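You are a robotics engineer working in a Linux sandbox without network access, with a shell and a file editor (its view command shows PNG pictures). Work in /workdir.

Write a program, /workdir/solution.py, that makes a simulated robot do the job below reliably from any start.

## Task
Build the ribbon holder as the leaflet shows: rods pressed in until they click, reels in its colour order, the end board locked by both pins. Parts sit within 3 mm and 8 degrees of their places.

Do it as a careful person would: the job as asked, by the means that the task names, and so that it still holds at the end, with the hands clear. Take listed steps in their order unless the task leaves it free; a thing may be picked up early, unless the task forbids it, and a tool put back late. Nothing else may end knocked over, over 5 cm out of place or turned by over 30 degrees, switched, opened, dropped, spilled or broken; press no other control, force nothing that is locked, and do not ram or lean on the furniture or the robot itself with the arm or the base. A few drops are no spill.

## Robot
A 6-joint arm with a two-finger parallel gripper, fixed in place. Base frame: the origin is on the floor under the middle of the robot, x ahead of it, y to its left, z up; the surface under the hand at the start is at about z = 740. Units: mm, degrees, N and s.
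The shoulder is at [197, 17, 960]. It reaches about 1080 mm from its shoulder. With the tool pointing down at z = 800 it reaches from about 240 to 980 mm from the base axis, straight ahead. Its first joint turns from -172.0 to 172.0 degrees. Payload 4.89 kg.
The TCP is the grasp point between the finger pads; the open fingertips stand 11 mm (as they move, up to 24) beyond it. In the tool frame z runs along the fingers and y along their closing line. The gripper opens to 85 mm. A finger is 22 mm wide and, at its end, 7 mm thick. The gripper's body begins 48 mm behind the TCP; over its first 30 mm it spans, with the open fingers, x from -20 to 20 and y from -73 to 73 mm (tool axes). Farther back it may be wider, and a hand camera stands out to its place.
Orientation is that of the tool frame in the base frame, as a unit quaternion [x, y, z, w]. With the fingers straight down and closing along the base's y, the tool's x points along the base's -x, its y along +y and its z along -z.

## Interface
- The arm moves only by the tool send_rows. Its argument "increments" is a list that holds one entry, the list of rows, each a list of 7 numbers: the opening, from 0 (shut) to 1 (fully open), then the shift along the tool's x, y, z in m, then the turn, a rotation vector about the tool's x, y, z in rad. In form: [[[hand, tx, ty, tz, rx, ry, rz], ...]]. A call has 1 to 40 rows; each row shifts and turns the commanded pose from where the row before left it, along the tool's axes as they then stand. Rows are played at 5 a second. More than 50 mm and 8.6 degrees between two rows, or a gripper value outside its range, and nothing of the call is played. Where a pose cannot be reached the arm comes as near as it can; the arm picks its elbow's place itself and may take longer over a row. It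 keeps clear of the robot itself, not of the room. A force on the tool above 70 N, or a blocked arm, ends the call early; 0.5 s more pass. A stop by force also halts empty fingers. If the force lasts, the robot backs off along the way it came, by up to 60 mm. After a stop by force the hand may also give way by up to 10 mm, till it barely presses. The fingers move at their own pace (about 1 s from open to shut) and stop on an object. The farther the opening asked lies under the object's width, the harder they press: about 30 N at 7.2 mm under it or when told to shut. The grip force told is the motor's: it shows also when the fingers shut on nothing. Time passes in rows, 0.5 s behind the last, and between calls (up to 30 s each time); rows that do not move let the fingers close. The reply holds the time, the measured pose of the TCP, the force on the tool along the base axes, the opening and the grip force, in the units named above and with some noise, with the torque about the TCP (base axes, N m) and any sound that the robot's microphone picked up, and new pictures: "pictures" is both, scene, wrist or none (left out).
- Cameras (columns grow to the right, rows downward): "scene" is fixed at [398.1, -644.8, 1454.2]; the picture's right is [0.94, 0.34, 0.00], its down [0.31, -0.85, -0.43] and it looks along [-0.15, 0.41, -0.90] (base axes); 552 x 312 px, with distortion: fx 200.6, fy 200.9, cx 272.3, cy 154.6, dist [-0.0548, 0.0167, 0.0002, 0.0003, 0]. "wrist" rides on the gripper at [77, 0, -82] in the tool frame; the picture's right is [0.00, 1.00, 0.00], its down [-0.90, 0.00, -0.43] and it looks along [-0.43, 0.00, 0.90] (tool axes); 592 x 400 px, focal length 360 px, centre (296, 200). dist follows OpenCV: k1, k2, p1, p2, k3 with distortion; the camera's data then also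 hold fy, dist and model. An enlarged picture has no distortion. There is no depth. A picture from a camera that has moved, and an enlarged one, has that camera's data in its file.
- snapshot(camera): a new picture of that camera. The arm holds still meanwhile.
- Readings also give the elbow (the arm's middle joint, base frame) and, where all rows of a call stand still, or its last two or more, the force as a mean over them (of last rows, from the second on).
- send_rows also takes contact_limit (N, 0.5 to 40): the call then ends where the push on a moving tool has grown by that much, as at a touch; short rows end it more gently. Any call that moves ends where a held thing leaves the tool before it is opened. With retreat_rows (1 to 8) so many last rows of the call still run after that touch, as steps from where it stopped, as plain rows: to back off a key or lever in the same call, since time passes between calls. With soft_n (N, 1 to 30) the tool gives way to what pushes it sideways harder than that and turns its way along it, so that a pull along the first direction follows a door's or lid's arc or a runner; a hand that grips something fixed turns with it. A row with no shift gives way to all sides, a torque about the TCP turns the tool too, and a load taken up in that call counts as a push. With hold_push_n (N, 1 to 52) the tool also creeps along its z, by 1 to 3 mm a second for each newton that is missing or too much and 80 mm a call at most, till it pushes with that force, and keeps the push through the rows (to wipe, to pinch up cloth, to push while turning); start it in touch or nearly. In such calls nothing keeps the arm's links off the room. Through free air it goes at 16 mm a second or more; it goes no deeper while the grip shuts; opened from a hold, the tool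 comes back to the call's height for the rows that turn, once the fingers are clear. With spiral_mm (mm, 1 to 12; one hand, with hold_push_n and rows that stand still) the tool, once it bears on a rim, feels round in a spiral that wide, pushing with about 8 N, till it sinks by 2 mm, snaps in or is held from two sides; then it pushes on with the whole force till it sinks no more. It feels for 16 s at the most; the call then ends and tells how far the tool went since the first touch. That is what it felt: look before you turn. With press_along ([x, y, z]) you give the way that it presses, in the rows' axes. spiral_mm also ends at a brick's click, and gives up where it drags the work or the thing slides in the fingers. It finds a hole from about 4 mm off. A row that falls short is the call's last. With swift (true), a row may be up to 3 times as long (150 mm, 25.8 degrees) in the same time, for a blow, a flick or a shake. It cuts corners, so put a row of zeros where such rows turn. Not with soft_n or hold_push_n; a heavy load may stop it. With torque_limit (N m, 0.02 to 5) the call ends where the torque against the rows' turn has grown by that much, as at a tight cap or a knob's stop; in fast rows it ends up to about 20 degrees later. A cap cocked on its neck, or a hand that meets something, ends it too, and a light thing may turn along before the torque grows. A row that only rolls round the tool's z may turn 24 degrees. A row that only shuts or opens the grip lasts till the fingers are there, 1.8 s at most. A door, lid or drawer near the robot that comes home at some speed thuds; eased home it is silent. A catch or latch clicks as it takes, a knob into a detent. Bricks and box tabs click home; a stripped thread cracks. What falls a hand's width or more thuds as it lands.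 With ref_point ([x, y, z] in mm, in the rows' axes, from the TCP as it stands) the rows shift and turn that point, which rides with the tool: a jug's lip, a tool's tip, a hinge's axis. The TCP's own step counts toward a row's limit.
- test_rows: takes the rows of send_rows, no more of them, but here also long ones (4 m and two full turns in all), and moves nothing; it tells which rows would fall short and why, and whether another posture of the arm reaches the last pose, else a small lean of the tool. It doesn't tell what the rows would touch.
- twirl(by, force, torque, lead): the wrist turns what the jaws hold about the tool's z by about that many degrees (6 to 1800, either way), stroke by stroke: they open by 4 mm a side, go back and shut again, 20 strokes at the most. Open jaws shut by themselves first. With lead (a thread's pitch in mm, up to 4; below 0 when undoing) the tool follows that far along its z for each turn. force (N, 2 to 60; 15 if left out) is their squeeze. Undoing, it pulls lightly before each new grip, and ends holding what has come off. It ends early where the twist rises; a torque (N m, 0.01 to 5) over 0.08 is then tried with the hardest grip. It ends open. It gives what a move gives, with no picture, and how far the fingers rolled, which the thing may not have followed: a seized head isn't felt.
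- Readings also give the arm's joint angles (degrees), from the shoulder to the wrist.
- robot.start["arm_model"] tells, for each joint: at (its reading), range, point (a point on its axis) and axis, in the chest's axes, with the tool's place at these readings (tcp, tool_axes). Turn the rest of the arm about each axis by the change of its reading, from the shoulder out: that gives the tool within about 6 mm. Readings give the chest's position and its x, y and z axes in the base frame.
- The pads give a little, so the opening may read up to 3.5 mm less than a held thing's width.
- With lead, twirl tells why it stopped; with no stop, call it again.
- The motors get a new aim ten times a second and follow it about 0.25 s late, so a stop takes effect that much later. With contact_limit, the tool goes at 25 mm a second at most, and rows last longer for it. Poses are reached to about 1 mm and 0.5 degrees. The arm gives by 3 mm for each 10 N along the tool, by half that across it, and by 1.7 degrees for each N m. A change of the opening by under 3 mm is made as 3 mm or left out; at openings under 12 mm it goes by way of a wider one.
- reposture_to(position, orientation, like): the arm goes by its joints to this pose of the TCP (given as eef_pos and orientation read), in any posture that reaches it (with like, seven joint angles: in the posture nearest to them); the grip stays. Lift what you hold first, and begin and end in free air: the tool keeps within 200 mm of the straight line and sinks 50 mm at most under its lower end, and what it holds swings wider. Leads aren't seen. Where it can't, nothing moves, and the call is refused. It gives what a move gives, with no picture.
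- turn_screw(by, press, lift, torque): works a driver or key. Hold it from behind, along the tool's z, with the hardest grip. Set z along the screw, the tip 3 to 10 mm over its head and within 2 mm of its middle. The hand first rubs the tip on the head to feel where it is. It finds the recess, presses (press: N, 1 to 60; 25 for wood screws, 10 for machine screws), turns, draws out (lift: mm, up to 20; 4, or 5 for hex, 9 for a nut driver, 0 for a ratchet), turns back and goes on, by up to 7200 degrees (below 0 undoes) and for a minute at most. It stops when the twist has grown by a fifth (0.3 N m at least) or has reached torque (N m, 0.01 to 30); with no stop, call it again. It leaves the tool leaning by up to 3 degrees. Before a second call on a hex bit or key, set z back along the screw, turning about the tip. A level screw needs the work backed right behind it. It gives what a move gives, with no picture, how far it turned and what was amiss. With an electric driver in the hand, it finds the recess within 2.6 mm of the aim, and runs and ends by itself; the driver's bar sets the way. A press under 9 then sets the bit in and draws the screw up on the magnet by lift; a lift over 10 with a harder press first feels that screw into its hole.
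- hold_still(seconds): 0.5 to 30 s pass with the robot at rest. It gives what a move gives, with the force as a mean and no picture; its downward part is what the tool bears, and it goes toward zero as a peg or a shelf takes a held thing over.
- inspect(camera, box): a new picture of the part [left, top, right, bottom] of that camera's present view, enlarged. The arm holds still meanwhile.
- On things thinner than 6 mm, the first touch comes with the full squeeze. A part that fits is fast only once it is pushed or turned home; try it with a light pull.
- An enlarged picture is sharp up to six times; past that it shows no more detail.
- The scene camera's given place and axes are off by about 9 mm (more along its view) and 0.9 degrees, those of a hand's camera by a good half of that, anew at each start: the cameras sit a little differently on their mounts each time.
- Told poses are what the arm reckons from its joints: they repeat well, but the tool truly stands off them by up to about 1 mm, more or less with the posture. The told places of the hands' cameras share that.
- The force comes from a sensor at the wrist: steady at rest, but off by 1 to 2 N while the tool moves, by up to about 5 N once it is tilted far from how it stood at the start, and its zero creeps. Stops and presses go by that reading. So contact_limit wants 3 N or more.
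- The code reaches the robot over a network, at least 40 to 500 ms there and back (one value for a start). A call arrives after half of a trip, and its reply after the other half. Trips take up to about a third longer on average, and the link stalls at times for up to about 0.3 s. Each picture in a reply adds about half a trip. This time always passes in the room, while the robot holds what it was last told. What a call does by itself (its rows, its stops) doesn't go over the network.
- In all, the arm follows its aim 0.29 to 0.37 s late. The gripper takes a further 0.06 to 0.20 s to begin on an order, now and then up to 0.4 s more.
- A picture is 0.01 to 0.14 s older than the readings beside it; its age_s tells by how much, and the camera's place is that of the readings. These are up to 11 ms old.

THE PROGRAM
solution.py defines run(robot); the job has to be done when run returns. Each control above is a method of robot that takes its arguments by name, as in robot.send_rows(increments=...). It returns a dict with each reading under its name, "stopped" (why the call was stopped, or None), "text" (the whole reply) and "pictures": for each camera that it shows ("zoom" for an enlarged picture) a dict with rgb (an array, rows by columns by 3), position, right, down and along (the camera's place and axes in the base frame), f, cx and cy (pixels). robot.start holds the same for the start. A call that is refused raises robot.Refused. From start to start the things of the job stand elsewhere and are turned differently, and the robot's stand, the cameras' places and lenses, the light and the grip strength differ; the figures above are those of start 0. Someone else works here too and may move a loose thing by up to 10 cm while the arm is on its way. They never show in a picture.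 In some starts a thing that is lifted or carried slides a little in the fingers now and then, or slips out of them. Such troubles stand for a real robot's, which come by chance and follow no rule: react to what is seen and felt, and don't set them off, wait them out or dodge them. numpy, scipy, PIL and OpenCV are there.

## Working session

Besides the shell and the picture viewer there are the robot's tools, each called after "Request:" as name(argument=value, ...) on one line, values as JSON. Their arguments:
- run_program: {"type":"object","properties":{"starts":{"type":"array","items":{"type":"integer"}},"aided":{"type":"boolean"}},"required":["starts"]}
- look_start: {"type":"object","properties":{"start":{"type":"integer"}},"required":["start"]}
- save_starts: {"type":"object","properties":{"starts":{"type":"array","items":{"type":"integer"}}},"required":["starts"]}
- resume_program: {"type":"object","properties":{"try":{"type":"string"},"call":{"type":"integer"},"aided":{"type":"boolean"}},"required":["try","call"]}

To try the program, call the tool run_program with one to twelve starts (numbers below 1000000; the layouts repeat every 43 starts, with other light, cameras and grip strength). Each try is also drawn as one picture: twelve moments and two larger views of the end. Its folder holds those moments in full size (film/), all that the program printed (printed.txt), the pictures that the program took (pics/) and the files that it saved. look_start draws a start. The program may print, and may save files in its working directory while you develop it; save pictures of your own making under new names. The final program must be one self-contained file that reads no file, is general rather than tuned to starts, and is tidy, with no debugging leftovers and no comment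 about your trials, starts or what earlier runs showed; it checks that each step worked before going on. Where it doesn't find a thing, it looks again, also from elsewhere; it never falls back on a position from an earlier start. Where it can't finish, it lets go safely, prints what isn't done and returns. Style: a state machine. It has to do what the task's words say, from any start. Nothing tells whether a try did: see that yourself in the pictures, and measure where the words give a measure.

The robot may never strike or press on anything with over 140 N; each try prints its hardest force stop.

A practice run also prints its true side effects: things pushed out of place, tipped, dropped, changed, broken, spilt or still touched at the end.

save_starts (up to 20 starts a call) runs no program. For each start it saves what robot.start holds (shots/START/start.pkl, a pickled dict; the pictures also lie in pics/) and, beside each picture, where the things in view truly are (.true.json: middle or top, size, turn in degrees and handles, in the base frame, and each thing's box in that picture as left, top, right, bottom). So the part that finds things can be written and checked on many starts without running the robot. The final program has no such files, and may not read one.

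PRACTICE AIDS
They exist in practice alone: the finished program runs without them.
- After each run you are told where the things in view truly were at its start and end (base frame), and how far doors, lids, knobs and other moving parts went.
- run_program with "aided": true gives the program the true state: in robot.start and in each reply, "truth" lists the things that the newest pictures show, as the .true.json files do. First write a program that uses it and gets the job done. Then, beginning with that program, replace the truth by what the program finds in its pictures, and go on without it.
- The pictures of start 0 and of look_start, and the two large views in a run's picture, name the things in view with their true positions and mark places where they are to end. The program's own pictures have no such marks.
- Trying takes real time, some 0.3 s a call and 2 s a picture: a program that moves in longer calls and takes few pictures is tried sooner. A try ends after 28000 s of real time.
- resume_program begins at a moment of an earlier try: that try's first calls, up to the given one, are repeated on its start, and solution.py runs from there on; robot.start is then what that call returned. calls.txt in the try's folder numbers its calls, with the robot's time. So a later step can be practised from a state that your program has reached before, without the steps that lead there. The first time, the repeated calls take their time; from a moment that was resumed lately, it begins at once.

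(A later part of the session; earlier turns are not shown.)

```bash
cd /workdir && cat src/e_find.py
```

```text
# ---------------------------------------------------------------- finding loose parts

COMPASS = np.c_[np.cos(np.arange(24) * np.pi / 12), np.sin(np.arange(24) * np.pi / 12)]
STANDING = rot_y(-90)


def patches(shot, colour, gap, least, hidden):
    """Outlines of the patches of a colour, with gaps closed; gap and least are in pixels."""
    mask = ((shot.colour(colour) > 0.5) & (shot.open_view > 0) & ~hidden).astype(np.uint8)
    mask = cv2.medianBlur(mask, 3)
    mask = cv2.morphologyEx(mask, cv2.MORPH_CLOSE, cv2.getStructuringElement(cv2.MORPH_ELLIPSE, (int(gap) | 1,) * 2))
    outlines, _ = cv2.findContours(mask, cv2.RETR_EXTERNAL, cv2.CHAIN_APPROX_NONE)
    outlines = [outline for outline in outlines if cv2.contourArea(outline) > least]
    return [outline[:, 0].astype(float) for outline in sorted(outlines, key=cv2.contourArea, reverse=True)]


def match_surface(shot, shape, pose, maps, span):
    """Slides a round part over the picture, by up to span, to where its colours fit. Returns the score and the shift."""
    points, normals, areas, woven = shape.skin
    weights = areas * np.maximum((normals * unit(pose.local(shot.camera.p) - points)).sum(1) - 0.1, 0)
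    points, woven, weights = points[weights > 0], woven[weights > 0], weights[weights > 0]
    scale = shot.scale(pose.p)
    outline = shot.project(pose.at(shape.corners))
    hull = outline[(outline @ COMPASS.T).argmax(0)] + 0.12 * shape.radius * scale * COMPASS
    ring = np.r_[hull, (hull + np.roll(hull, 1, 0)) / 2]
    shifts = grid(*[np.linspace(-span, span, 17)] * 2)[:, None] * scale
    inside = shot.sample(maps, shot.project(pose.at(points)) + shifts)[:, np.arange(len(points)), woven]
    scores = inside @ weights / weights.sum() - 1.5 * shot.sample(maps, ring + shifts)[..., 2].mean(1)
    return scores.max(), shifts[scores.argmax(), 0]


def surface_maps(shot, colour, scale):
    """For each pixel: how well it does for a plain face, for ribbon, and how badly for the part's surroundings."""
    plain = shot.colour(colour)
    saturation = 1 - shot.rgb.min(2) / (shot.rgb.max(2) + 8)
    kernel = np.ones((int(8 * scale) | 1,) * 2, np.uint8)
    checks = ramp(cv2.morphologyEx(saturation, cv2.MORPH_CLOSE, kernel) - cv2.morphologyEx(saturation, cv2.MORPH_OPEN, kernel),
                  0.1, 0.22)
    maps = np.dstack([plain, np.maximum(checks, 0.4 * plain), plain]).astype(np.float32)
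    unseen = shot.open_view == 0
    unseen[[0, -1]] = unseen[:, [0, -1]] = True
    maps[unseen] = (0.5, 0.5, 0)
    return maps


def roundness(shot, a, b):
    """For bars from a to b, at points along each: how plainly the shot darkens to both its sides, and whether it shows."""
    points = a[:, None] + (b - a)[:, None] * np.linspace(0, 1, 16)[:, None]
    across = unit(np.cross((b - a)[:, None], points - shot.camera.p))
    shade = [shot.sample(shot.colour("pale wood"), shot.project(points + offset * across)) for offset in (-7, -5.8, -3, 3, 5.8, 7)]
    drop = np.minimum(shade[2] - np.minimum(shade[0], shade[1]), shade[3] - np.minimum(shade[4], shade[5]))
    return ramp(drop, 0.05, 0.25), shot.shows(shot.project(points).reshape(-1, 2), 8).reshape(drop.shape)


def borne_out(shot, shape, pose, others):
    """How well the shot bears the pose out (0 to 1), and how much that counts (0 where it is out of view)."""
    share, in_view = support(shot, shape, pose, others)
    if shape is ROD:
        plain, seen = roundness(shot, pose.at([(-50, 0, 0)]), pose.at([(60, 0, 0)]))
        share = max(share, (share + plain[seen].sum() / max(seen.sum(), 8)) / 2)
    return share, float(ramp(in_view, 0.15, 0.5))


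def levelled(shape, pose):
    """The pose of a resting part with its axes set level or plumb."""
    R = pose.R
    for k in range(1 + (shape is BOARD)):
        level = UP * np.sign(R[2, k]) if abs(R[2, k]) > 0.7 else unit(R[:, k] * (1, 1, 0))
        R = turn(np.cross(R[:, k], level)) @ R
    return Pose(pose.p, R)


def askew(shape, pose):
    return bool(pose.gap(levelled(shape, pose))[1] > 4.5)


def fit_freely(shots, shape, pose, others, reaches):
    """Fits a part that may lie anyhow to the shots."""
    guess = Guess(pose, (0.5 if shape is ROD else 12, 12, 12), (12 if shape is BOARD else 0.01, 12, 12), pose.R)
    return fit_edges(shots, shape, guess, reaches, others)


def settle(shots, shape, pose, others, reaches=(6, 4, 3, 2), height=None):
    """Fits a part that rests on something to the shots; height is how far it may rise or sink."""
    height = height or (6.0 if len(shots) > 1 or shape.kind in ("reel", "board") else 0.5)
    pose = levelled(shape, pose)
    if shape is ROD:
        guess = Guess(pose, (0.5, 6, height), (0.1, 0.2, 4), rot_z(heading(pose.R[:, 0])))
    else:
        on_end = shape is not BOARD and abs(pose.R[2, 0]) > 0.7
        guess = Guess(pose, (6, 6, height), (0.3, 0.3, 0.01 if on_end else 12))
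    return fit_edges(shots, shape, guess, reaches, others)


def sighting(shot, shape, pose, others, fallen, reaches=(6, 4, 3, 2)):
    pose = (fit_freely if fallen else settle)([shot], shape, pose, others, reaches)
    return np.prod(borne_out(shot, shape, pose, others)), pose


def attitudes(shape, fallen):
    """The heights over the table at which a round part is sought, each with the axes that it may have there."""
    half, radius = shape.corners[:, 0].max(), shape.radius
    lying = [rot_z(yaw) for yaw in range(0, 360 if shape is PIN else 180, 12)]
    if not fallen:
        return [(half + 2, [STANDING]), (radius + 5, lying)]
    leaning = [rot_z(yaw) @ rot_y(-lift) for lift, step in ((25, 18), (50, 24), (72, 45)) for yaw in range(0, 360, step)]
    return [(level, lying + leaning + [STANDING]) for level in ((8, 22, 36) if shape is PIN else (16, 34, 56, 84, 112))]


def find_round(shot, shape, others, hidden, fallen):
    """Reels or pins of the shape's colour, as (support, pose)."""
    size = shape.radius * shot.f / (shot.camera.p[2] - TABLE_Z - shape.radius)
    most = 22 if shape is PIN or fallen else 12
    outlines = [outline for outline in patches(shot, shape.colour, 1, 0.3 * size ** 2, hidden)
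                if cv2.contourArea(outline.astype(np.float32)) < most * size ** 2]
    maps = surface_maps(shot, shape.colour, size / shape.radius) if outlines else None
    sightings = []
    for outline in outlines[:3]:
        middle = outline.mean(0)
        for level, ways in attitudes(shape, fallen):
            place = shot.on_level(middle, TABLE_Z + level)
            fits = [(*match_surface(shot, shape, Pose(place, R), maps, 0.9 * shape.radius), R) for R in ways]
            for score, shift, R in sorted(fits, key=lambda fit: -fit[0])[:1 + fallen]:
                if score > 0.55 - 0.1 * fallen:
                    share, pose = sighting(shot, shape, Pose(shot.on_level(middle + shift, TABLE_Z + level), R), others, fallen)
                    sightings.append((share * min(1.0, score / 0.75), pose))
    return sightings


def silhouettes(shot, placed, margin):
    """The pixels that the placed shapes cover."""
    mask = np.zeros(shot.rgb.shape[:2], np.uint8)
    for shape, pose in placed:
        for solid in shape.solids:
            points = pose.at(solid.corners())
            if shot.camera.local(points)[:, 2].min() > 5:
                cv2.fillConvexPoly(mask, cv2.convexHull(np.clip(shot.project(points), -4000, 4000).astype(np.int32)), 1)
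    return cv2.dilate(mask, np.ones((2 * margin + 1,) * 2, np.uint8)) > 0


def find_board(shot, others, hidden):
    """The end board, standing upright, from the white of its top, as (support, pose)."""
    scale = shot.f / (shot.camera.p[2] - TABLE_Z)
    sightings = []
    for outline in patches(shot, "bright white", 3, 500 * scale ** 2, hidden)[:5]:
        for level in (0, 15):
            middle, sides, angle = cv2.minAreaRect(shot.on_level(outline, TABLE_Z + level + 72)[:, :2].astype(np.float32))
            if 95 < max(sides) < 180 and min(sides) < 40:
                pose = Pose((*middle, TABLE_Z + level + 36), rot_z(angle if sides[0] < sides[1] else angle + 90))
                sightings.append(sighting(shot, BOARD, pose, others, False, (12, 8, 5, 3, 2)))
    return sightings


def holes(shot, hidden):
    """The middles of the dark spots that the shot shows on white."""
    white = cv2.medianBlur((shot.colour("white") > 0.5).astype(np.uint8), 3)
    outlines, nesting = cv2.findContours(white, cv2.RETR_CCOMP, cv2.CHAIN_APPROX_NONE)
    size = shot.f / (shot.camera.p[2] - TABLE_Z - 30)
    middles = [np.array(cv2.minAreaRect(outline)[0]) for k, outline in enumerate(outlines)
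               if nesting[0, k, 3] >= 0 and 30 * size ** 2 < cv2.contourArea(outline) < 600 * size ** 2]
    return [middle for middle in middles if not hidden[int(middle[1]), int(middle[0])]]


def find_fallen_board(shot, others, hidden):
    """The end board, lying anyhow, from its two holes and the white round them, as (support, pose)."""
    border = np.concatenate([np.linspace(a, b, 6, endpoint=False) for a, b in zip(BOARD_OUTLINE, np.roll(BOARD_OUTLINE, 1, 0))])
    inside = np.c_[np.full(len(border), 6), border * (0.95, 0.9)]
    outside = np.c_[np.zeros(len(border)), border * (1.1, 1.25)]
    eye, spots, sightings = shot.camera.p, holes(shot, hidden), []
    for a, b in [(a, b) for a in spots for b in spots if a is not b]:
        ways = []
        for slope, roll in grid(np.arange(-30, 31, 10), np.arange(0, 360, 12)):
            first = shot.on_level(a, TABLE_Z + 30)
            second = shot.on_level(b, TABLE_Z + 30 + 2 * ROD_Y * np.sin(np.radians(slope)))
            middle = eye + ((first + second) / 2 - eye) * 2 * ROD_Y / np.linalg.norm(second - first)
            R = squared(unit(second - first), UP) @ rot_z(-90) @ rot_y(roll)
            pose = Pose(middle - R @ (6, 0, 2), R)
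            if R[:, 0] @ unit(eye - middle) > 0.15 and -12 < BOARD.bottom(pose) - TABLE_Z < 90:
                white = [shot.sample(shot.colour("white"), shot.project(pose.at(points))).mean() for points in (inside, outside)]
                ways.append((white[0] - white[1], pose))
        for score, pose in sorted(ways, key=lambda way: -way[0])[:3]:
            if score > 0.3:
                sightings.append(sighting(shot, BOARD, pose, others, True, (12, 8, 5, 3, 2)))
    return sightings


def bar_sides(picture, valid):
    """For each pixel of a plan view (1 mm a pixel): how much it darkens 5 mm to both sides, across the rows."""
    slope = cv2.Sobel(picture, cv2.CV_32F, 0, 1) / 8 * valid
    rising, falling = (cv2.dilate(sign * slope, np.ones((3, 1), np.uint8)) for sign in (1, -1))
    return np.clip(np.minimum(np.roll(rising, 5, 0), np.roll(falling, -5, 0)) / 0.045, 0, 1)


def rod_candidates(shot, level, hidden):
    middle = shot.on_level(shot.centre - (0, 40), level)
    half = int(np.clip(0.9 * np.linalg.norm(shot.camera.p - middle), 150, 330))
    plan = grid(np.arange(-half, half), np.arange(-half, half), [0])[:, [1, 0, 2]]
    pixels = shot.project(middle + plan)
    usable = (cv2.dilate(shot.colour("wood"), np.ones((5, 5), np.uint8)) > 0.3) & ~hidden
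    valid = shot.shows(pixels) & (shot.sample(usable.astype(np.float32), pixels.reshape(2 * half, -1, 2)).ravel() > 0.5)
    picture = shot.sample(shot.colour("pale wood") / 2.5, pixels.reshape(2 * half, -1, 2))
    valid = valid.reshape(picture.shape).astype(np.float32)
    found = []
    for yaw in range(0, 180, 3):
        M = cv2.getRotationMatrix2D((half, half), yaw, 1.0)
        sides = bar_sides(*(cv2.warpAffine(image, M, picture.shape) for image in (picture, valid)))
        beyond = cv2.blur(sides, (25, 1))
        scores = cv2.blur(sides, (125, 1)) - 0.4 * np.maximum(np.roll(beyond, 88, 1), np.roll(beyond, -88, 1))
        for _ in range(3):
            _, score, _, (x, y) = cv2.minMaxLoc(scores)
            scores[max(y - 10, 0):y + 11, max(x - 100, 0):x + 101] = 0
            found.append((score, Pose(middle + rot_z(yaw) @ (x - half, y - half, 0), rot_z(yaw))))
    chosen = []
    for score, pose in sorted(found, key=lambda item: -item[0]):
        if score > 0.55 and all(ROD.at(other).distance(pose.p) > 10 for _, other in chosen):
            chosen.append((score, pose))
    return chosen[:4]


def centre_rod(shot, pose):
    """Shifts a rod along itself to where the shot shows its sides."""
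    strip = pose.at(grid(np.arange(-14, 15), np.arange(-120, 121), [0])[:, [1, 0, 2]])
    picture = shot.sample(shot.colour("pale wood") / 2.5, shot.project(strip).reshape(29, -1, 2))
    sides = (bar_sides(picture, 1.0)[13:16].max(0) - 0.5) * shot.shows(shot.project(strip)).reshape(29, -1)[14]
    pattern = np.r_[-np.ones(12), np.zeros(6), np.ones(125), np.zeros(6), -np.ones(12)]
    scores = np.correlate(sides, pattern, "valid")
    return pose * Pose((np.flatnonzero(scores > scores.max() - 0.7).mean() - len(scores) // 2, 0, 0))


def end_contrast(shot, pose, shifts):
    """For each shift of a rod along itself: how plainly the shot shows the outlines of both its ends."""
    points, _, normals, _ = visible_edges(shot, ROD, pose, count=500)
    ends = (points[:, 0] < -55) | (points[:, 0] > 62)
    if not ends.any():
        return np.zeros(len(shifts))
    pixels = shot.project(pose.at(points[ends] + shifts[:, None, None] * (1, 0, 0)))
    shade = np.log(shot.rgb.mean(2) + 10)
    inner, outer = (shot.sample(shade, pixels + side * 1.5 * normals[ends]) for side in (-1, 1))
    seen = shot.shows(pixels.reshape(-1, 2)).reshape(inner.shape)
    weights = np.where(np.abs(points[ends, 0]) > 65, 2.0, 1.0) * np.where(np.abs(points[ends, 0] + 55.5) < 0.1, 3.0, 1.0)
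    return ((ramp(np.abs(inner - outer), 0.01, 0.12) - 0.4) * seen) @ weights * shot.scale(pose.p) / 100


def align_rod(shots, pose, trust):
    """Slides a rod along itself, either way round, to where the shots show its ends; trust favours the given pose."""
    shifts = np.arange(-16, 16.1, 0.5)
    ways = [pose, pose * Pose(R=rot_z(180))]
    scores = np.array([sum(end_contrast(shot, way, shifts) for shot in shots) for way in ways])
    scores[0] += trust * (1 + np.exp(-0.5 * (shifts / 4) ** 2))
    way, shift = np.unravel_index(scores.argmax(), scores.shape)
    return ways[way] * Pose((shifts[shift], 0, 0))


def find_rods(shot, shots, hidden):
    """Rods, each with its ends at the heights that the other shots bear out, as (score, pose)."""
    sightings, heights = [], grid(*[np.arange(6, 70, 2.0)] * 2)
    unlikely = 0.0015 * np.abs(heights[:, 0] - heights[:, 1]) + 0.001 * np.abs(heights.mean(1) - 20)
    for score, pose in rod_candidates(shot, TABLE_Z + 26, hidden):
        a, b = (shot.on_level(np.tile(pixel, (len(heights), 1)), TABLE_Z + heights[:, [k]])
                for k, pixel in enumerate(shot.project(pose.at([(-50, 0, 0), (50, 0, 0)]))))
        views = [roundness(other, a, b) for other in shots if other is not shot]
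        k = (sum(((plain - 0.3) * seen).mean(1) for plain, seen in views) - unlikely).argmax()
        sightings.append((score, centre_rod(shot, Pose((a[k] + b[k]) / 2, squared(unit(b[k] - a[k]), UP)))))
    return sightings


def find_leaflet(shots, holder):
    """The leaflet's pose from the white of its printed side against the table, or None."""
    def on_face(xs, heights):
        x, z = grid(xs, heights).T
        return np.c_[x, -96 + z * (RIDGE[0] + 96) / RIDGE[1], z]

    along = np.linspace(-200, 200, 11)
    inside = np.r_[on_face(along, [5]), on_face((-203, 203), (20, 50, 80, 120))]
    outside = np.r_[grid(along, [-104], [0]), on_face((-219, 219), (5, 20, 50, 80))]
    points, signs = np.r_[inside, outside], np.r_[np.ones(len(inside)), -np.ones(len(outside))]
    maps = [(shot.colour("white") - 0.5) * ~silhouettes(shot, [(HOLDER, holder)], 4) * shot.open_view for shot in shots]
    maps = [cv2.copyMakeBorder(image[1:-1, 1:-1].astype(np.float32), 1, 1, 1, 1, cv2.BORDER_CONSTANT) for image in maps]
    places, best, best_score = grid(np.arange(-180, 330, 12), np.arange(160, 420, 8), [0]), None, 8.0
    for yaw in np.arange(-24, 25, 3):
        room = holder.at(places[:, None] + points @ rot_z(yaw).T)
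        scores = sum(shot.sample(image, shot.project(room)) for shot, image in zip(shots, maps)) @ signs
        if scores.max() > best_score:
            best, best_score = holder * Pose(places[scores.argmax()], rot_z(yaw)), scores.max()
    if best is None:
        return None
    return fit_edges(shots, LEAFLET, Guess(best, (12, 12, 0.5), (0.1, 0.1, 4)), (10, 6, 4), [HOLDER.at(holder)])


# ---------------------------------------------------------------- finding a part in the fingers

def edge_contrast(shot, shape, pose, shifts, others=()):
    """For each shift of the shape: how much the picture changes across its edges, from 0 to 1."""
    points, _, normals, outline = visible_edges(shot, shape, pose, others, 120)
    if len(points) < 8:
        return np.zeros(len(shifts))
    pixels = shot.project(pose.at(points) + shifts[:, None])
    sides = pixels - 2 * normals, pixels + 2 * normals
    inner, outer = (shot.sample(shot.rgb, side) for side in sides)
    contrast = ramp(np.linalg.norm(inner - outer, axis=2) / np.sqrt((inner + outer).mean(2) / 256 + 0.1), 4, 30)
    drop = np.subtract(*(shot.sample(shot.colour(shape.edge_colour), side) for side in sides))
    contrast *= np.where(outline, 0.4 + 0.6 * np.clip(drop, 0, 1), 0.7)
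    return np.where(shot.shows(pixels.reshape(-1, 2)).reshape(contrast.shape), contrast, 0.3).mean(1)


def agreement(shot, shape, pose, others):
    """How closely the shape's edges lie on those of the picture, from 0 to 1."""
    _, pixels, normals, outline = visible_edges(shot, shape, pose, others)
    if len(pixels) < 12:
        return 0.0
    offsets, plain = find_edges(shot, shape.edge_colour, pixels, normals, outline, 2.5)
    if shape.skin is not None:
        plain -= outline * shot.sample(shot.colour(shape.edge_colour), pixels + 4 * normals)
    return float(np.average(plain * np.exp(-0.5 * (offsets / 0.8) ** 2), weights=np.where(outline, 1, 0.5)))


def search_in_hand(shot, shape, expected, along, deep, pitch):
    """The best fit of a part in the fingers, as (agreement, pose), given how far it may lie off the expected pose."""
    axes = shot.tool.R
    shaded = [Body([Box((-90, -20, -20), (12, 20, 40))], shot.tool)] if shape is ROD else []
    shifts = grid(np.arange(-3, 3.01, 0.8 / along) * along, (-0.6, 0.6), np.arange(-int(3 * deep), int(3 * deep) + 1))
    peaks = []
    for angle in 2.0 * np.arange(-int(1.5 * pitch), int(1.5 * pitch) + 1):
        pose = Pose(expected.p, turn(axes[:, 1] * np.radians(angle)) @ expected.R)
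        unlikely = (shifts[:, 0] / along) ** 2 + (shifts[:, 2] / deep) ** 2 + (angle / pitch) ** 2
        scores = edge_contrast(shot, shape, pose, shifts @ axes.T, shaded) - 0.005 * unlikely
        peaks.append((scores.max(), pose.shifted(axes @ shifts[scores.argmax()])))
    guess = Guess(expected, (along, 1.5, deep), (0.7, pitch, 0.7), axes)
    starts = [expected] + [pose for _, pose in sorted(peaks, key=lambda peak: -peak[0])[:4]]
    fits = [fit_edges([shot], shape, guess, (4, 3, 2), shaded, start) for start in starts]
    return max(((agreement(shot, shape, pose, shaded), pose) for pose in fits), key=lambda fit: fit[0])


# kind: how far off it may have been taken, across the fingers, and how much better a slid pose has to fit
TAKEN = {"rod": (6, 0.025), "reel": (2, 0.05), "board": (4, 0.08), "pin": (3, 0.09)}


def find_in_hand(shot, shape, expected):
    """How a part lies in the fingers, as (agreement, pose): much as it was taken, unless it has plainly slid."""
    along, margin = TAKEN[shape.kind]
    fits = []
    for way in [expected] + [expected * Pose(R=rot_z(180))] * (shape is ROD):
        share, slid = search_in_hand(shot, shape, way, 6, 4, 8)
        fits += [search_in_hand(shot, shape, way, along, 0.6, 0.5), (share - margin, slid)]
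    return max(fits, key=lambda fit: fit[0])
```

```bash
cd /workdir && cat src/f_room.py src/g_holds.py
```

```text
# ---------------------------------------------------------------- what is where

# The rest's frame: x points to the slot in which the board stands; the rods lie in grooves, their pegs the other way.
REST_SOLIDS = [Box((-100, -88, 0), (100, 88, 15)), Box((0, -70, 0), (13, 16, 31)), Box((-69, -70, 0), (-56, 16, 31)),
               Box((56, -68, 0), (88, -42, 28)), Box((56, 42, 0), (88, 68, 28))]
REST_SLOT = Pose((72, 0, 0))
REST_GROOVES = [Pose((-26.5, y, 31), rot_z(-1.5)) for y in (-2, -54)]
CRADLE_SOLIDS = [Box((-120, -80, 0), (120, 80, 14))]

# kind: how high over the table its lowest point may be: on the table, in its seat, on a plate
LEVELS = {"rod": (0, 25, 14.5), "reel": (0, 9, 14.5), "board": (0, 15, 14), "pin": (0, 5, 14.5)}
# kind: the share of its outline that a picture has to bear out
PROOF = {"rod": 0.66, "reel": 0.45, "board": 0.45, "pin": 0.45}


def alike(shape, a, b):
    """Whether two poses of a part are much the same."""
    axes = np.abs(np.diag(a.R.T @ b.R)) if shape is not PIN else np.diag(a.R.T @ b.R)
    return np.linalg.norm(a.p - b.p) < 5 and axes[0] > 0.985 and (shape is not BOARD or a.R[:, 2] @ b.R[:, 2] > 0.985)


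class Thing:
    """A part that has been seen, with the shots that show it where it now is."""

    def __init__(self, shape, pose, shots=(), trust=0.0):
        self.shape, self.pose, self.shots, self.trust = shape, pose, list(shots), trust

    @property
    def body(self):
        return self.shape.at(self.pose)


class Room:
    """The holder, the leaflet, the rest, the cradle and the parts, as last seen."""

    def __init__(self, holder):
        self.holder, self.leaflet, self.rest, self.cradle = holder, None, None, None
        self.loose, self.mounted = [], []
        self.cells = self.bare = None

    def bodies(self, without=None):
        bodies = [HOLDER.at(self.holder)] + [thing.body for thing in self.loose + self.mounted if thing is not without]
        bodies += [LEAFLET.at(self.leaflet)] if self.leaflet else []
        bodies += [Body(CRADLE_SOLIDS, self.cradle)] if self.cradle else []
        return bodies + ([Body(REST_SOLIDS, self.rest)] if self.rest else [])

    def note_table(self, shots):
        """Notes which cells of a plan of the table some shot shows to be bare wood."""
        self.cells = self.holder.at(grid(np.arange(-400, 600, 10), np.arange(-300, 400, 10), [0]))
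        views = [(shot, shot.project(self.cells)) for shot in shots]
        self.bare = np.any([(shot.sample(shot.colour("wood"), pixels) > 0.5) & shot.shows(pixels) for shot, pixels in views], 0)

    def free_spots(self, point):
        """Places on the table with room round them, apart from each other; those near the point come first."""
        free = self.bare & (distance_to(self.bodies(), self.cells + 8 * UP) > 5)
        space = 10 * distance_transform_edt(np.pad(free.reshape(100, -1), 1))[1:-1, 1:-1].ravel()
        spots = [point * (1, 1, 0) + TABLE_Z * UP]
        for k in np.argsort(np.linalg.norm(self.cells - point, axis=1) / 10 - np.minimum(space, 120)):
            if space[k] > 60 and np.linalg.norm(spots - self.cells[k], axis=1).min() > 70:
                spots.append(self.cells[k])
        return spots[1:]

    def note_cradle(self):
        """The cradle is known from the reels that lie in it."""
        poses = [thing.pose for thing in self.loose if thing.shape.kind == "reel"]
        if len(poses) > 3:
            along = sum(pose.R[:, 0] * np.sign(pose.R[:, 0] @ self.holder.R[:, 0]) for pose in poses)
            self.cradle = Pose((*np.mean([pose.p[:2] for pose in poses], 0), TABLE_Z), rot_z(heading(along)))

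    def note_rest(self, board, shots):
        """The rest is known from the board in its slot; adds the rods that the shots show in its grooves."""
        if board.R[2, 2] < 0.95 or BOARD.bottom(board) < TABLE_Z + 8:
            return
        R = rot_z(heading(board.R[:, 0]) + (0 if board.R[:, 0] @ self.holder.R[:, 0] > 0 else 180))
        self.rest = Pose((*board.p[:2], TABLE_Z), R) * REST_SLOT.inv()
        for groove in REST_GROOVES:
            others = self.bodies()
            pose = settle(shots, ROD, self.rest * groove, others, (8, 6, 4, 3, 2), 1.0)
            showing = [shot for shot in shots if np.prod(borne_out(shot, ROD, pose, others)) > 0.55]
            if showing:
                self.loose.append(Thing(ROD, pose, showing, trust=2.0))

    def sightings(self, shot, shots, shape, fallen):
        """Where one of the shots may show a part of that shape that is not yet accounted for, as (support, pose)."""
        known = [(thing.shape, thing.pose) for thing in self.loose + self.mounted
                 if thing.shape.colour == shape.colour or shape is ROD]
        printed = silhouettes(shot, [(LEAFLET, self.leaflet)] if self.leaflet else [], 2)
        hidden = silhouettes(shot, known, 3) | printed
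        if shape is ROD:
            return find_rods(shot, shots, hidden)
        if shape is not BOARD:
            return find_round(shot, shape, self.bodies(), hidden, fallen)
        found = find_board(shot, self.bodies(), hidden | silhouettes(shot, [(HOLDER, self.holder)], 3))
        return found + (find_fallen_board(shot, self.bodies(), hidden) if fallen else [])

    def has_room(self, shape, pose):
        """Whether a part can lie there. The slats of the reels' cradle look like rods, so it is ruled out for them."""
        if shape is ROD and self.cradle and Body(CRADLE_SOLIDS, self.cradle).distance(pose.p) < 30:
            return False
        taken = [HOLDER.at(self.holder)] + [thing.body for thing in self.loose + self.mounted]
        core = pose.at(np.outer(np.linspace(-0.8, 0.8, 11), (shape.corners[:, 0].max(), 0, 0)))
        in_rest = self.rest and np.mean(Body(REST_SOLIDS, self.rest).distance(core) < 3) > 0.45 and shape is ROD
        return -5 < shape.bottom(pose) - TABLE_Z < 90 and distance_to(taken, core).min() > 0 and not in_rest

    def discover(self, shape, shots, fallen=False):
        """Adds the part of that shape that the shots bear out best, if there is one, to the loose ones."""
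        others, best, best_score = self.bodies(), None, 0.05 if shape is ROD else 0.15
        candidates = [found for shot in shots for found in self.sightings(shot, shots, shape, fallen)]
        tried = []
        for share, start in sorted(candidates, key=lambda found: -found[0]):
            if share < 0.45 - 0.1 * fallen or len(tried) > 16 or any(alike(shape, start, other) for other in tried):
                continue
            showing = [shot for shot in shots if borne_out(shot, shape, start, others)[1] > 0] or shots
            free = fit_freely(showing, shape, start, others, (10, 8, 6, 4, 3, 2)) if fallen else start
            poses = [settle(showing, shape, free, others, (8, 6, 4, 3, 2))] + [free] * askew(shape, free)
            tried += [start, free]
            for pose in poses:
                verdicts = [borne_out(shot, shape, pose, others) for shot in showing]
                score = sum((share - PROOF[shape.kind] - 0.04 * (pose is free)) * weight for share, weight in verdicts)
                score -= 0.1 * len(verdicts) * (shape is PIN and pose.R[2, 0] < 0.7 and not fallen)
                if score > best_score and self.has_room(shape, pose):
                    best_score = score
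                    best = Thing(shape, pose, [shot for shot, (share, _) in zip(showing, verdicts) if share > 0.45])
        if best is not None:
            self.loose.insert(0 if fallen else len(self.loose), best)
        return best

    def grounded(self, shape, pose, shot):
        """The pose moved along the shot's line of sight to the height of what the part rests on, if one is near."""
        levels = np.array(LEVELS[shape.kind], float)
        if shape is PIN and self.rest:
            on_rest = REST_SOLIDS[0].distance(self.rest.local(pose.p) * (1, 1, 0)) <= 0
            levels = np.delete(levels, 0 if on_rest else 1)
        rises = TABLE_Z + levels - shape.bottom(levelled(shape, pose))
        rise = rises[np.abs(rises).argmin()]
        return Pose(shot.on_level(shot.project(pose.p), pose.p[2] + rise), pose.R) if abs(rise) < 5.5 else pose

    def confirm(self, thing, shot):
        """Refines a part's pose with a new shot. Returns False where the shot shows that it is not there."""
        shape, others = thing.shape, self.bodies(thing)
        if borne_out(shot, shape, thing.pose, others)[1] == 0:
            return True
        shots = sorted(thing.shots, key=lambda old: np.linalg.norm(old.camera.p - thing.pose.p))[:3] + [shot]
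        if askew(shape, thing.pose):
            joint = pose = fit_freely(shots, shape, thing.pose, others, (10, 6, 4, 3, 2))
        else:
            joint = settle(shots, shape, thing.pose, others, (10, 6, 4, 3, 2))
            pose = self.grounded(shape, joint, shot)
            plain = borne_out(shot, shape, pose, others)[1] == 1
            pose = settle([shot] if plain else shots[-2:], shape, pose, others, (5, 3, 2), 0.2)
        if shape is ROD:
            pose = align_rod(shots, pose, thing.trust)
        share = max(borne_out(shot, shape, fit, others)[0] for fit in (joint, pose))
        if share < PROOF[shape.kind] - 0.06 * thing.trust * (shape is ROD):
            return False
        thing.pose, thing.shots = pose, [old for old in shots if borne_out(old, shape, pose, others)[0] > 0.4]
        return True

    def stands_proud(self, step, shot):
        """How far the shot shows a part short of its place along its way in, or None where it is not on that way."""
        shape, others, out = step.shape, self.bodies(), -self.holder.R @ step.inward
        place = (self.holder * step.place).shifted(-1.0 * UP * (shape.kind == "reel"))
        length = ROD_END - step.place.p[0] + 8 if shape.kind == "reel" else 14
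        shifts = np.arange(-3, length, 0.5)
        scores = edge_contrast(shot, shape, place, np.outer(shifts, out), others) - 0.001 * np.abs(shifts)
        guess = Guess(place.shifted(shifts[scores.argmax()] * out), 0.5 + 1.5 * np.abs(step.inward), (0.5, 0.5, 0.5), self.holder.R)
        pose = fit_edges([shot], shape, guess, (4, 3, 2), others)
        return float((pose.p - place.p) @ out) if np.prod(borne_out(shot, shape, pose, others)) > 0.45 else None


def clearance(bodies, points):
    """The least distance from the points to the bodies and the table."""
    return min(distance_to(bodies, points).min(), points[..., 2].min() - TABLE_Z)


# ---------------------------------------------------------------- the steps and the ways to hold their parts

class Step:
    """One part of the leaflet, with its place in the holder's frame."""

    def __init__(self, name, shape, place):
        self.name, self.shape, self.place = name, shape, place
        self.inward = -UP if shape is PIN else np.array([-1.0, 0, 0])
        self.done = self.clicked = self.pressed = False
        self.tries, self.lead, self.views = 0, None, None
        self.searched, self.failed = [], []

    def follow(self, point):
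        """Takes the point as where to look for the part next, unless it was twice sought there. Returns whether it did."""
        if sum(np.linalg.norm((point - spot)[:2]) < 45 for spot in self.searched) < 2:
            self.lead = point
        return self.lead is not None


def leaflet_steps():
    sides = ((1, "far"), (-1, "near"))
    pin_axes = np.array([[0, 0, 1], [0, -1, 0], [1, 0, 0]], float)
    return ([Step(name + " rod", ROD, Pose((ROD_END - 68.5, side * ROD_Y, ROD_Z))) for side, name in sides]
            + [Step(colour + " reel", reel_shape(colour, width), Pose((x, side * ROD_Y, ROD_Z)))
               for colour, width, side, x in REELS]
            + [Step("end board", BOARD, Pose((BOARD_X, 0, PLATE_TOP + 36)))]
            + [Step(name + " pin", PIN, Pose((PIN_X, side * PIN_Y, PLATE_TOP + 10.5), pin_axes)) for side, name in sides])


# kind: the opening on the part, before taking it, and after letting it go
OPENINGS = {"rod": (12, 34, 24), "reel": (54, 70, 60), "board": (12, 30, 20), "pin": (17, 34, 25), "shut": (0, 0, 0)}


class Grasp:
    """A way to take a part: the tool's pose in the part's frame, the openings, and whether it serves to mount it."""

    def __init__(self, tool, on, wide, off, mounts):
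        self.tool, self.on, self.wide, self.off, self.mounts = tool, on, wide, off, mounts


def hold(kind, R, point, depth, turned=False):
    """The tool's pose in the part's frame, with the fingertips that far past a point of the part."""
    return Pose(point + (depth - fingertip(OPENINGS[kind][0])) * R[:, 2], R @ rot_z(180 * turned))


def holds(kind):
    """The ways to hold a part for mounting it, as (cost, tool pose in the part's frame)."""
    if kind == "rod":
        return [(abs(pitch) / 10 + 3 * turned + (depth < 8) + abs(x - 1) / 6, hold(kind, hand_down(180, pitch), (x, 0, 0), depth, turned))
                for pitch, depth, x, turned in grid((0, 12, -12, 25), (8.5, 4.5, 2.5), (1, -12, 15), (0, 1))]
    if kind == "reel":
        return [(abs(pitch - 22) / 8 + 3 * turned + (12 - depth) / 2 + x / 2, hold(kind, hand_down(180, pitch), (x, 0, 0), depth, turned))
                for pitch, depth, x, turned in grid((6, 14, 22, 30, 38, 46), (12, 7), (2, 4.5), (0, 1))]
    if kind == "board":
        return [(max(pitch / 4, -pitch / 10) + abs(y) / 10 + (19 - depth) / 2, hold(kind, hand_down(90, pitch), (0, y, 36 - depth), 0))
                for pitch, depth, y in grid((0, 10, -10, 20, -20, 30, -30, 38, -38, 45, -45), (19, 15), (0, 8, -8))]
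    return [(abs(lean - 18) / 6 + 3 * turned + z / 2 + (x + 2) / 3, hold(kind, hand_down(180, 90 - lean), (x, 0, z), 0, turned))
            for lean, x, z, turned in grid((12, 18, 24, 32, 45, 55), (-2, 2, 6), (0, 1.5, 3, 4.5), (0, 1))]


def pinch_places(shape):
    """Where a part can be pinched just to shift it, as (point, closing line, width) in its frame."""
    x, y, z = np.eye(3)
    if shape is BOARD:
        return ([(along * y, z, 72) for along in (0, -18, 18, -36, 36)]
                + [(point, x, 12) for point in grid([0], (-66, -18, 18, 66), (-26, 0, 22))])
    if shape.kind == "reel":
        width = 2 * shape.corners[:, 0].max()
        return [(0 * x, y, 54), (8 * x, y, 54), (0 * x, x, width), (14 * z, x, width)]
    if shape is ROD:
        return [(along * x, y, 12) for along in (0, -18, 18, -36, 36, 54)]
    return [(3 * x, y, 17), (12 * x, y, 17), (6 * y, x, 43), (-6 * y, x, 43)]


def pinches(shape, pose):
    """The ways to pinch a part that lies at that pose, as (cost, tool pose in the part's frame, width)."""
    found = []
    for point, closing, width in pinch_places(shape):
        for side, lean, depth in grid((1, -1), (0, 22, -22, 45, -45), (12, 8, 5)):
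            if abs(pose.R[2] @ closing) < 0.45:
                plumb = squared(side * closing, -pose.R[2]) @ rot_z(-90)
                R = plumb @ rot_y(lean)
                tip = point + (depth - 11 * abs(np.sin(np.radians(lean)))) * plumb[:, 2]
                tool = Pose(tip - fingertip(width) * R[:, 2], R)
                ranks = [rank for rank, _ in restings(shape, tool.inv(), width)]
                cost = np.linalg.norm(point) / 12 + abs(lean) / 22 + (12 - depth) / 4
                found += [(cost + 8 * min(ranks), tool, width)] if ranks else []
    return found


def restings(shape, held, width):
    """The ways to set a part, so held, on the table, as (rank, pose over a spot); low ranks are easier to take anew."""
    x, y, z = np.eye(3)
    closing, fingers = held.R[1:]
    side = unit(fingers * (0, 1, 1))
    downs = {"rod": [(0, side)], "pin": [(0, -x), (0.2, side)], "reel": [(0, side), (0.2, x), (0.2, -x)],
             "board": [(0, -z), (1, y), (1, -y), (2, x), (2, -x), (2, z)]}[shape.kind]
    found = []
    for rank, down in downs:
        if down @ fingers > 0.66 and abs(down @ closing) < 0.45:
            pose = Pose(R=squared(-UP, x) @ squared(down, closing).T)
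            pose = pose.shifted(-shape.bottom(pose) * UP)
            found += [(rank, pose)] if (pose * held.inv()).at(hand_points(width))[:, 2].min() > -3.5 else []
    return found


def rise(tool, height):
    """The tool's pose that much higher, along a line between its pads."""
    return tool.shifted(height * unit(UP - tool.R[2, 1] * tool.R[:, 1]))


def likenesses(kind, pose, holder):
    """The poses that a part might as well be said to have, as (cost, pose)."""
    if kind == "board":
        return [(0.5 * (R[:, 0] @ holder.R[:, 0] > 0), Pose(pose.p, R)) for R in (pose.R, pose.R @ rot_z(180))]
    found = []
    for axis in (pose.R[:, 0], -pose.R[:, 0])[:1 + (kind == "reel")]:
        standing = abs(axis[2]) > 0.7
        R = squared(axis, holder.R[:, 0] if standing else UP)
        backward = 0 if standing else 1.5 * (1 - axis @ holder.R[:, 0])
        rolls = np.arange(-165, 181, 15) if standing else np.arange(-20, 21, 10)
        found += [(backward + abs(roll) / (50 if standing else 6), Pose(pose.p, R @ rot_x(roll))) for roll in rolls]
    return found


def mountings(step):
    """The poses, in the holder's frame, in which a part may be put in its place, the best first."""
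    kind, outward = step.shape.kind, -np.sign(step.place.p[1])
    if kind == "board":
        return [step.place * Pose(R=rot_z(flip)) for flip in (180, 0)]
    rolls = {"rod": (0, 12, -12), "reel": (10, 0, 20, -10), "pin": (0, 12, -12, 24, -24)}[kind]
    shortfalls = (0, 3, 7, 12) if kind == "reel" else (0,)
    return [step.place * Pose((short, 0, 0), rot_x(outward * roll)) for short in shortfalls for roll in rolls]


def way_in(shape, mounting):
    """Shifts from a part's place, in the holder's frame: where it is measured, and where it starts going in."""
    if shape is PIN:
        return np.array([12.0, 0, 22]), np.array([0.0, 0, 16])
    if shape is BOARD:
        return np.array([68.0, 0, 38]), np.array([26.0, 0, 7])
    ahead = 18.0 if shape is ROD else ROD_END + shape.corners[:, 0].max() + 4 - mounting.p[0]
    return np.array([ahead + 8, 0, 0]), np.array([ahead, 0, 0])


def pusher(step):
    """The pose, in the holder's frame, in which the shut fingers touch a part that is in its place."""
    x, y, z = step.place.p
    reach = step.shape.corners[:, 0].max()
    if step.shape is PIN:
        tip = (x + 4, y, z + reach + 0.5)
    else:
        tip = (x + reach + 11, y, {"rod": z - 6, "reel": z + 11, "board": z - 4}[step.shape.kind])
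    return hold("shut", hand_down(180, 8), np.array(tip), 0)


def viewpoint(target, distance, yaw, pitch):
    """The tool pose that has the target a little above the middle of the hand camera's picture."""
    R = hand_down(yaw, pitch)
    return Pose(target - R @ (distance * CAMERA.R @ unit((0, -0.1, 1)) + CAMERA.p), R)
```

```bash
cd /workdir && sed -n 1,270p src/h_job.py
```

```text
# ---------------------------------------------------------------- the job

MOST_TRIES = 24
# kind: how far a part may be seen to stand out of its place
SLACK = {"rod": 3.0, "reel": 8.0, "board": 1.8, "pin": 4.0}


class NoWay(Exception):
    """The arm has no clear way to a pose."""


class Job:
    """A state machine: each state is a method that returns the next state."""

    def __init__(self, robot):
        self.arm, self.lens = Arm(robot), Lens()
        self.steps, self.room = leaflet_steps(), None
        self.overview = []
        self.step = self.thing = self.grasp = self.held = self.mounting = self.site = None
        self.proud, self.jams, self.bumps = 0.0, 0, 0

    def run(self):
        state = self.seek_holder
        while state is not None:
            try:
                state = state()
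            except Slipped:
                state = self.after_slip
            except (Bumped, NoWay, self.arm.robot.Refused):
                state = self.after_bump

    # ------------------------------------------------------------ moving and looking

    def shot(self):
        return Shot(self.arm.reply["pictures"]["wrist"], self.arm.pose, self.arm.width, self.lens)

    def hand(self):
        """Points over the hand and what it holds, in the tool frame."""
        points = hand_points(max(self.arm.width, self.arm.opening))
        return points if self.held is None else np.r_[points, self.held.at(self.thing.shape.extremes)]

    def arm_fits(self, pose):
        angles = self.arm.kinematics.solve(pose)
        if angles is None or self.room.leaflet is None:
            return angles is not None
        return LEAFLET.at(self.room.leaflet).distance(self.arm.kinematics.links(angles)).min() > 65

    def paths(self, goal, detour):
        """Yields clear ways up, across and down to the goal, the lowest first. A detour turns the hand over the holder."""
        arm, start, bodies, points = self.arm, self.arm.aim, self.room.bodies(), self.hand()
        over_holder = [Pose(self.room.holder.at((100, -60, 260)), pose.R) for pose in (start, goal)]
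        for height in np.arange(min(start.p[2], goal.p[2]), max(start.p[2], goal.p[2], 1080) + 20, 20):
            first, last = (Pose((*pose.p[:2], max(pose.p[2], height)), pose.R) for pose in (start, goal))
            stops = [first] + over_holder * detour + [last]
            across = [pose for a, b in zip(stops, stops[1:]) for pose in arm.swing(a, b, 40)]
            swept = (pose.at(points) for pose in [first] + across)
            if all(clearance(bodies, hand) > 14 and hand[:, 2].min() > TABLE_Z + 55 for hand in swept):
                up = arm.steps(start, first, 25) + [first] if first.p[2] > start.p[2] + 0.5 else []
                down = [last, last] + arm.steps(last, goal, 25) if last.p[2] > goal.p[2] + 0.5 else []
                if all(clearance(bodies, pose.at(points)) > 1 for pose in down) and all(map(self.arm_fits, across[::2])):
                    yield up + across + down

    def route(self, goal, then=()):
        """Poses that lead to the goal and that the robot can follow, with those that come then; or None."""
        paths = chain(islice(self.paths(goal, False), 2), islice(self.paths(goal, True), 1)) if self.arm_fits(goal) else ()
        return next((poses for poses in paths if self.arm.allows(poses + list(then))), None)

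    def go(self, goal, pictures="none"):
        poses = self.route(goal)
        if poses is None:
            raise NoWay()
        self.arm.glide(poses, 1, pictures)

    def look_at(self, target, distance, yaws, pitches=(5, 20, -12, 35)):
        """A shot of the target from the first of these directions that is open and that the arm can take, or None."""
        facing, bodies = heading(-self.room.holder.R[:, 0]), self.room.bodies()

        def blocked(goal):
            return distance_to(bodies, target + np.outer(np.arange(38, 160, 4), unit(goal.at(CAMERA.p) - target))).min() < 0

        for goal in sorted((viewpoint(target, distance, facing + yaw, pitch) for yaw, pitch in grid(yaws, pitches)), key=blocked):
            poses = self.route(goal) if clearance(bodies, goal.at(self.hand())) > 25 else None
            if poses is not None:
                self.arm.glide(poses, 1, "wrist")
                return self.shot()
        return None

    # ------------------------------------------------------------ planning

    def mounting_for(self, held, margin):
        """How the present part, so held, goes into its place with the hand clear of all else; or None."""
        bodies, holder = self.room.bodies(self.thing), self.room.holder
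        on, _, off = OPENINGS[self.step.shape.kind]
        for mounting in mountings(self.step):
            outside, entry = way_in(self.step.shape, mounting)
            tools = [holder * mounting.shifted(shift) * held.inv() for shift in (0, entry / 4, entry / 2, entry, outside)]
            checks = [(tools[0], off)] + [(tool, on) for tool in tools]
            if all(clearance(bodies, tool.at(hand_points(opening))) > margin for tool, opening in checks):
                if self.arm_fits(tools[0]) and self.arm_fits(tools[-1]):
                    return mounting
        return None

    def has_access(self, pose, grasp, bodies, margin):
        """Whether the hand can come down to the present part and shut on it, in a way that has not failed before."""
        tool = pose * grasp.tool
        if tool.R[2, 2] > -0.66 or abs(tool.R[2, 1]) > 0.45:
            return False
        if any(tool.near(other, 8, 9) for other in self.step.failed):
            return False
        spread = np.concatenate([rise(tool, height).at(hand_points(grasp.wide)) for height in (0, 12, 28, 48)])
        swept = np.r_[tool.at(hand_points(grasp.on)), spread]
        return (swept[:, 2].min() > TABLE_Z + 0.8 and distance_to(bodies, swept).min() > margin
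                and self.step.shape.at(pose).distance(spread).min() > 0)

    def mounting_grasps(self, place):
        """Yields (pose of the part, grasp) for the ways to take the present part there that serve to mount it."""
        kind, bodies = self.step.shape.kind, self.room.bodies(self.thing)
        on, wide, off = OPENINGS[kind]
        ways = product(likenesses(kind, place, self.room.holder), holds(kind))
        options = sorted(((a + b, pose, tool) for (a, pose), (b, tool) in ways), key=lambda option: option[0])
        for opening, margin, tight in ((wide, 4.0, 1.2), (on + 9, 1.0, 0.3)):
            mountable = {}
            for _, pose, tool in options:
                grasp = Grasp(tool, on, opening, off, True)
                if mountable.get(tool, True) and self.has_access(pose, grasp, bodies, margin):
                    mountable[tool] = mountable.get(tool) or self.mounting_for(tool.inv(), tight) is not None
                    if mountable[tool] and self.arm_fits(pose * tool):
                        yield pose, grasp

    def shifting_grasps(self, place):
        """Yields (pose of the part, grasp) for the ways to take the present part there just to set it down elsewhere."""
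        shape, bodies = self.step.shape, self.room.bodies(self.thing)
        options = sorted(((a / 3 + b, pose, tool, width) for a, pose in likenesses(shape.kind, place, self.room.holder)
                          for b, tool, width in pinches(shape, pose)), key=lambda option: option[0])
        for spare, margin in ((13, 2.0), (8, 0.5), (8, -2.5)):
            for _, pose, tool, width in options:
                grasp = Grasp(tool, width, width + spare, width + 10, False)
                if self.has_access(pose, grasp, bodies, margin) and self.arm_fits(pose * tool):
                    yield pose, grasp

    def places(self):
        """Yields poses on bare table for the held part, first those at which it can be taken to be mounted."""
        shape, bodies, points = self.step.shape, self.room.bodies(), hand_points(self.grasp.off)
        spots, others = self.room.free_spots(self.thing.pose.p)[:5], []
        for rank, resting in restings(shape, self.held, self.grasp.on):
            turned = [Pose(R=rot_z(yaw)) * resting for yaw in range(0, 360, 45)]
            turned.sort(key=lambda pose: pose.gap(self.arm.pose * self.held)[1])
            for place in (pose.shifted(spot) for spot in spots for pose in turned):
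                tool = place * self.held.inv()
                if distance_to(bodies, np.r_[tool.at(points), place.at(shape.extremes)]).min() > 12 and self.arm_fits(tool):
                    if rank < 2 and any(self.mounting_grasps(place)):
                        yield place
                    else:
                        others.append(place)
        yield from others

    # ------------------------------------------------------------ states: getting to know the room

    def seek_holder(self):
        arm, centre = self.arm, self.arm.kinematics.centre
        bearing = reel_bearing(arm.reply["pictures"]["scene"], centre)
        bearing = heading(arm.pose.p - centre) if bearing is None else bearing
        for reach, aside in grid((500, 620), (0, -35, 35, -70, 70)):
            goal = Pose(centre + rot_z(bearing + aside) @ (reach, 0, 1050), hand_down(bearing + aside))
            poses = arm.swing(arm.aim, goal, 40)
            if arm.allows(poses):
                arm.glide(poses, 1, "wrist")
                shot = self.shot()
                holder = find_holder(shot)
                if holder is not None:
                    self.room, self.overview = Room(Pose((*holder.p[:2], TABLE_Z), holder.R)), [shot]
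                    return self.calibrate
        return self.finish

    def calibrate(self):
        """Looks at the holder from several sides, to learn its pose and how the camera sits."""
        room, shots = self.room, self.overview
        shots += [self.look_at(room.holder.at((65, 90, 0)), 460, (-80, -50, 0))]
        room.leaflet = find_leaflet([shot for shot in shots if shot], room.holder)
        middle = room.holder.at((65, 0, 30))
        for yaw, pitches in ((-55, (5, 15)), (0, (-15, -5)), (55, (5, -5)), (0, (25, 15))):
            shots.append(self.look_at(middle, 290, (yaw, 0.6 * yaw), pitches))
        shots.append(self.look_at(middle, 230, (0,), (0, 10)))
        shots[:] = [shot for shot in shots if shot]
        guess = Guess(room.holder, (15, 15, 1), (0.1, 0.1, 3))
        room.holder = fit_edges(shots[1:], HOLDER, guess, (16, 12, 9, 6, 4, 3, 2, 2), lens=self.lens)
        self.lens.balance = white_balance(shots, room.holder)
        for shot in shots:
            shot.colours.clear()
        return self.survey

    def survey(self):
        room = self.room
        views = (((-200, -30), 370, (0, -30, 30)), ((230, 60), 380, (0, -40, -80)), ((390, 0), 380, (-85, -120, -50, 180)))
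        shots = [self.look_at(room.holder.at((*spot, 30)), distance, yaws, (-5, 10, 25)) for spot, distance, yaws in views]
        shots = [shot for shot in shots if shot]
        room.leaflet = find_leaflet(self.overview + shots, room.holder) or room.leaflet
        for step in sorted(self.steps, key=lambda step: step.shape.kind != "reel"):
            if step.shape is not ROD:
                room.discover(step.shape, self.overview[:1] + shots)
        room.note_cradle()
        room.note_table(self.overview + shots)
        return self.study_rest

    def study_rest(self):
        """Takes two close looks at the board and the rest in which it stands."""
        room, shots = self.room, []
        board = next((thing for thing in room.loose if thing.shape is BOARD), None)
        for yaws, back in (((-40, 0, 40), 40), ((-95, -125, 75, -65), 70)):
            if board is not None:
                shot = self.look_at(board.pose.p - back * room.holder.R[:, 0], 260, yaws)
                shots += [shot] * (shot is not None)
                if shot is not None and not room.confirm(board, shot):
                    room.loose.remove(board)
                    board = room.discover(BOARD, shots)
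        if board is not None and shots:
            room.note_rest(board.pose, shots)
        return self.next_step

    # ------------------------------------------------------------ states: taking a part

    def next_step(self):
        self.step = next((step for step in self.steps if not step.done), None)
        if self.step is None:
            return self.finish
        self.step.tries += 1
        if self.step.tries > MOST_TRIES:
            return self.finish
        return self.locate if self.step.lead is None else self.search

    def locate(self):
        """Takes a close look, from the side, at where the part was last seen."""
        room, shape = self.room, self.step.shape
        self.thing = next((thing for thing in room.loose if thing.shape is shape), None)
        if self.thing is None:
            return self.sweep
        yaws = {"board": (-50, -130, 50, 0), "reel": (-35, 35, 0, -70)}.get(shape.kind, (-75, 75, -110, -40, 0, 180))
        shot = self.look_at(self.thing.pose.p, 215, yaws)
        return self.approach if shot is None or self.still_there(shot) else self.next_step

    def still_there(self, shot):
        """Whether the shot shows the present part where it was. If not, that is where a search will begin."""
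        if self.room.confirm(self.thing, shot):
            return True
        self.room.loose.remove(self.thing)
        self.step.follow(self.thing.pose.p)
        return False

    def search(self):
        """Looks from three sides at where the part may lie, and once more if the views only half show it."""
        room, step = self.room, self.step
        spot, step.lead = np.array([*step.lead[:2], TABLE_Z + 20]), None
        step.searched.append(spot)
        shots = [self.look_at(spot, 320, yaws) for yaws in ((-20, 0, -45), (-100, -75, -130, -160), (60, 30, 90, 130, 175))]
        thing = room.discover(step.shape, [shot for shot in shots if shot], fallen=True)
        if thing is not None and (len(thing.shots) < 2 or np.linalg.norm((thing.pose.p - spot)[:2]) > 120):
            if step.follow(thing.pose.p):
                room.loose.remove(thing)
        return self.next_step

    def sweep(self):
        """Looks over the whole table, from two sides, for a sign of the part."""
        room, step = self.room, self.step
        if step.views is None:
            likely = step.searched[0] if step.searched else room.holder.at((-200 if step.shape.kind == "reel" else 330, -20, 20))
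            spots = sorted(room.holder.at(grid((-330, -140, 50, 250, 450), (-130, 130), [20])), key=lambda spot: np.linalg.norm(spot - likely))
            step.views = [(spot, yaw) for yaw in (-20, -110) for spot in spots]
        while step.views:
```

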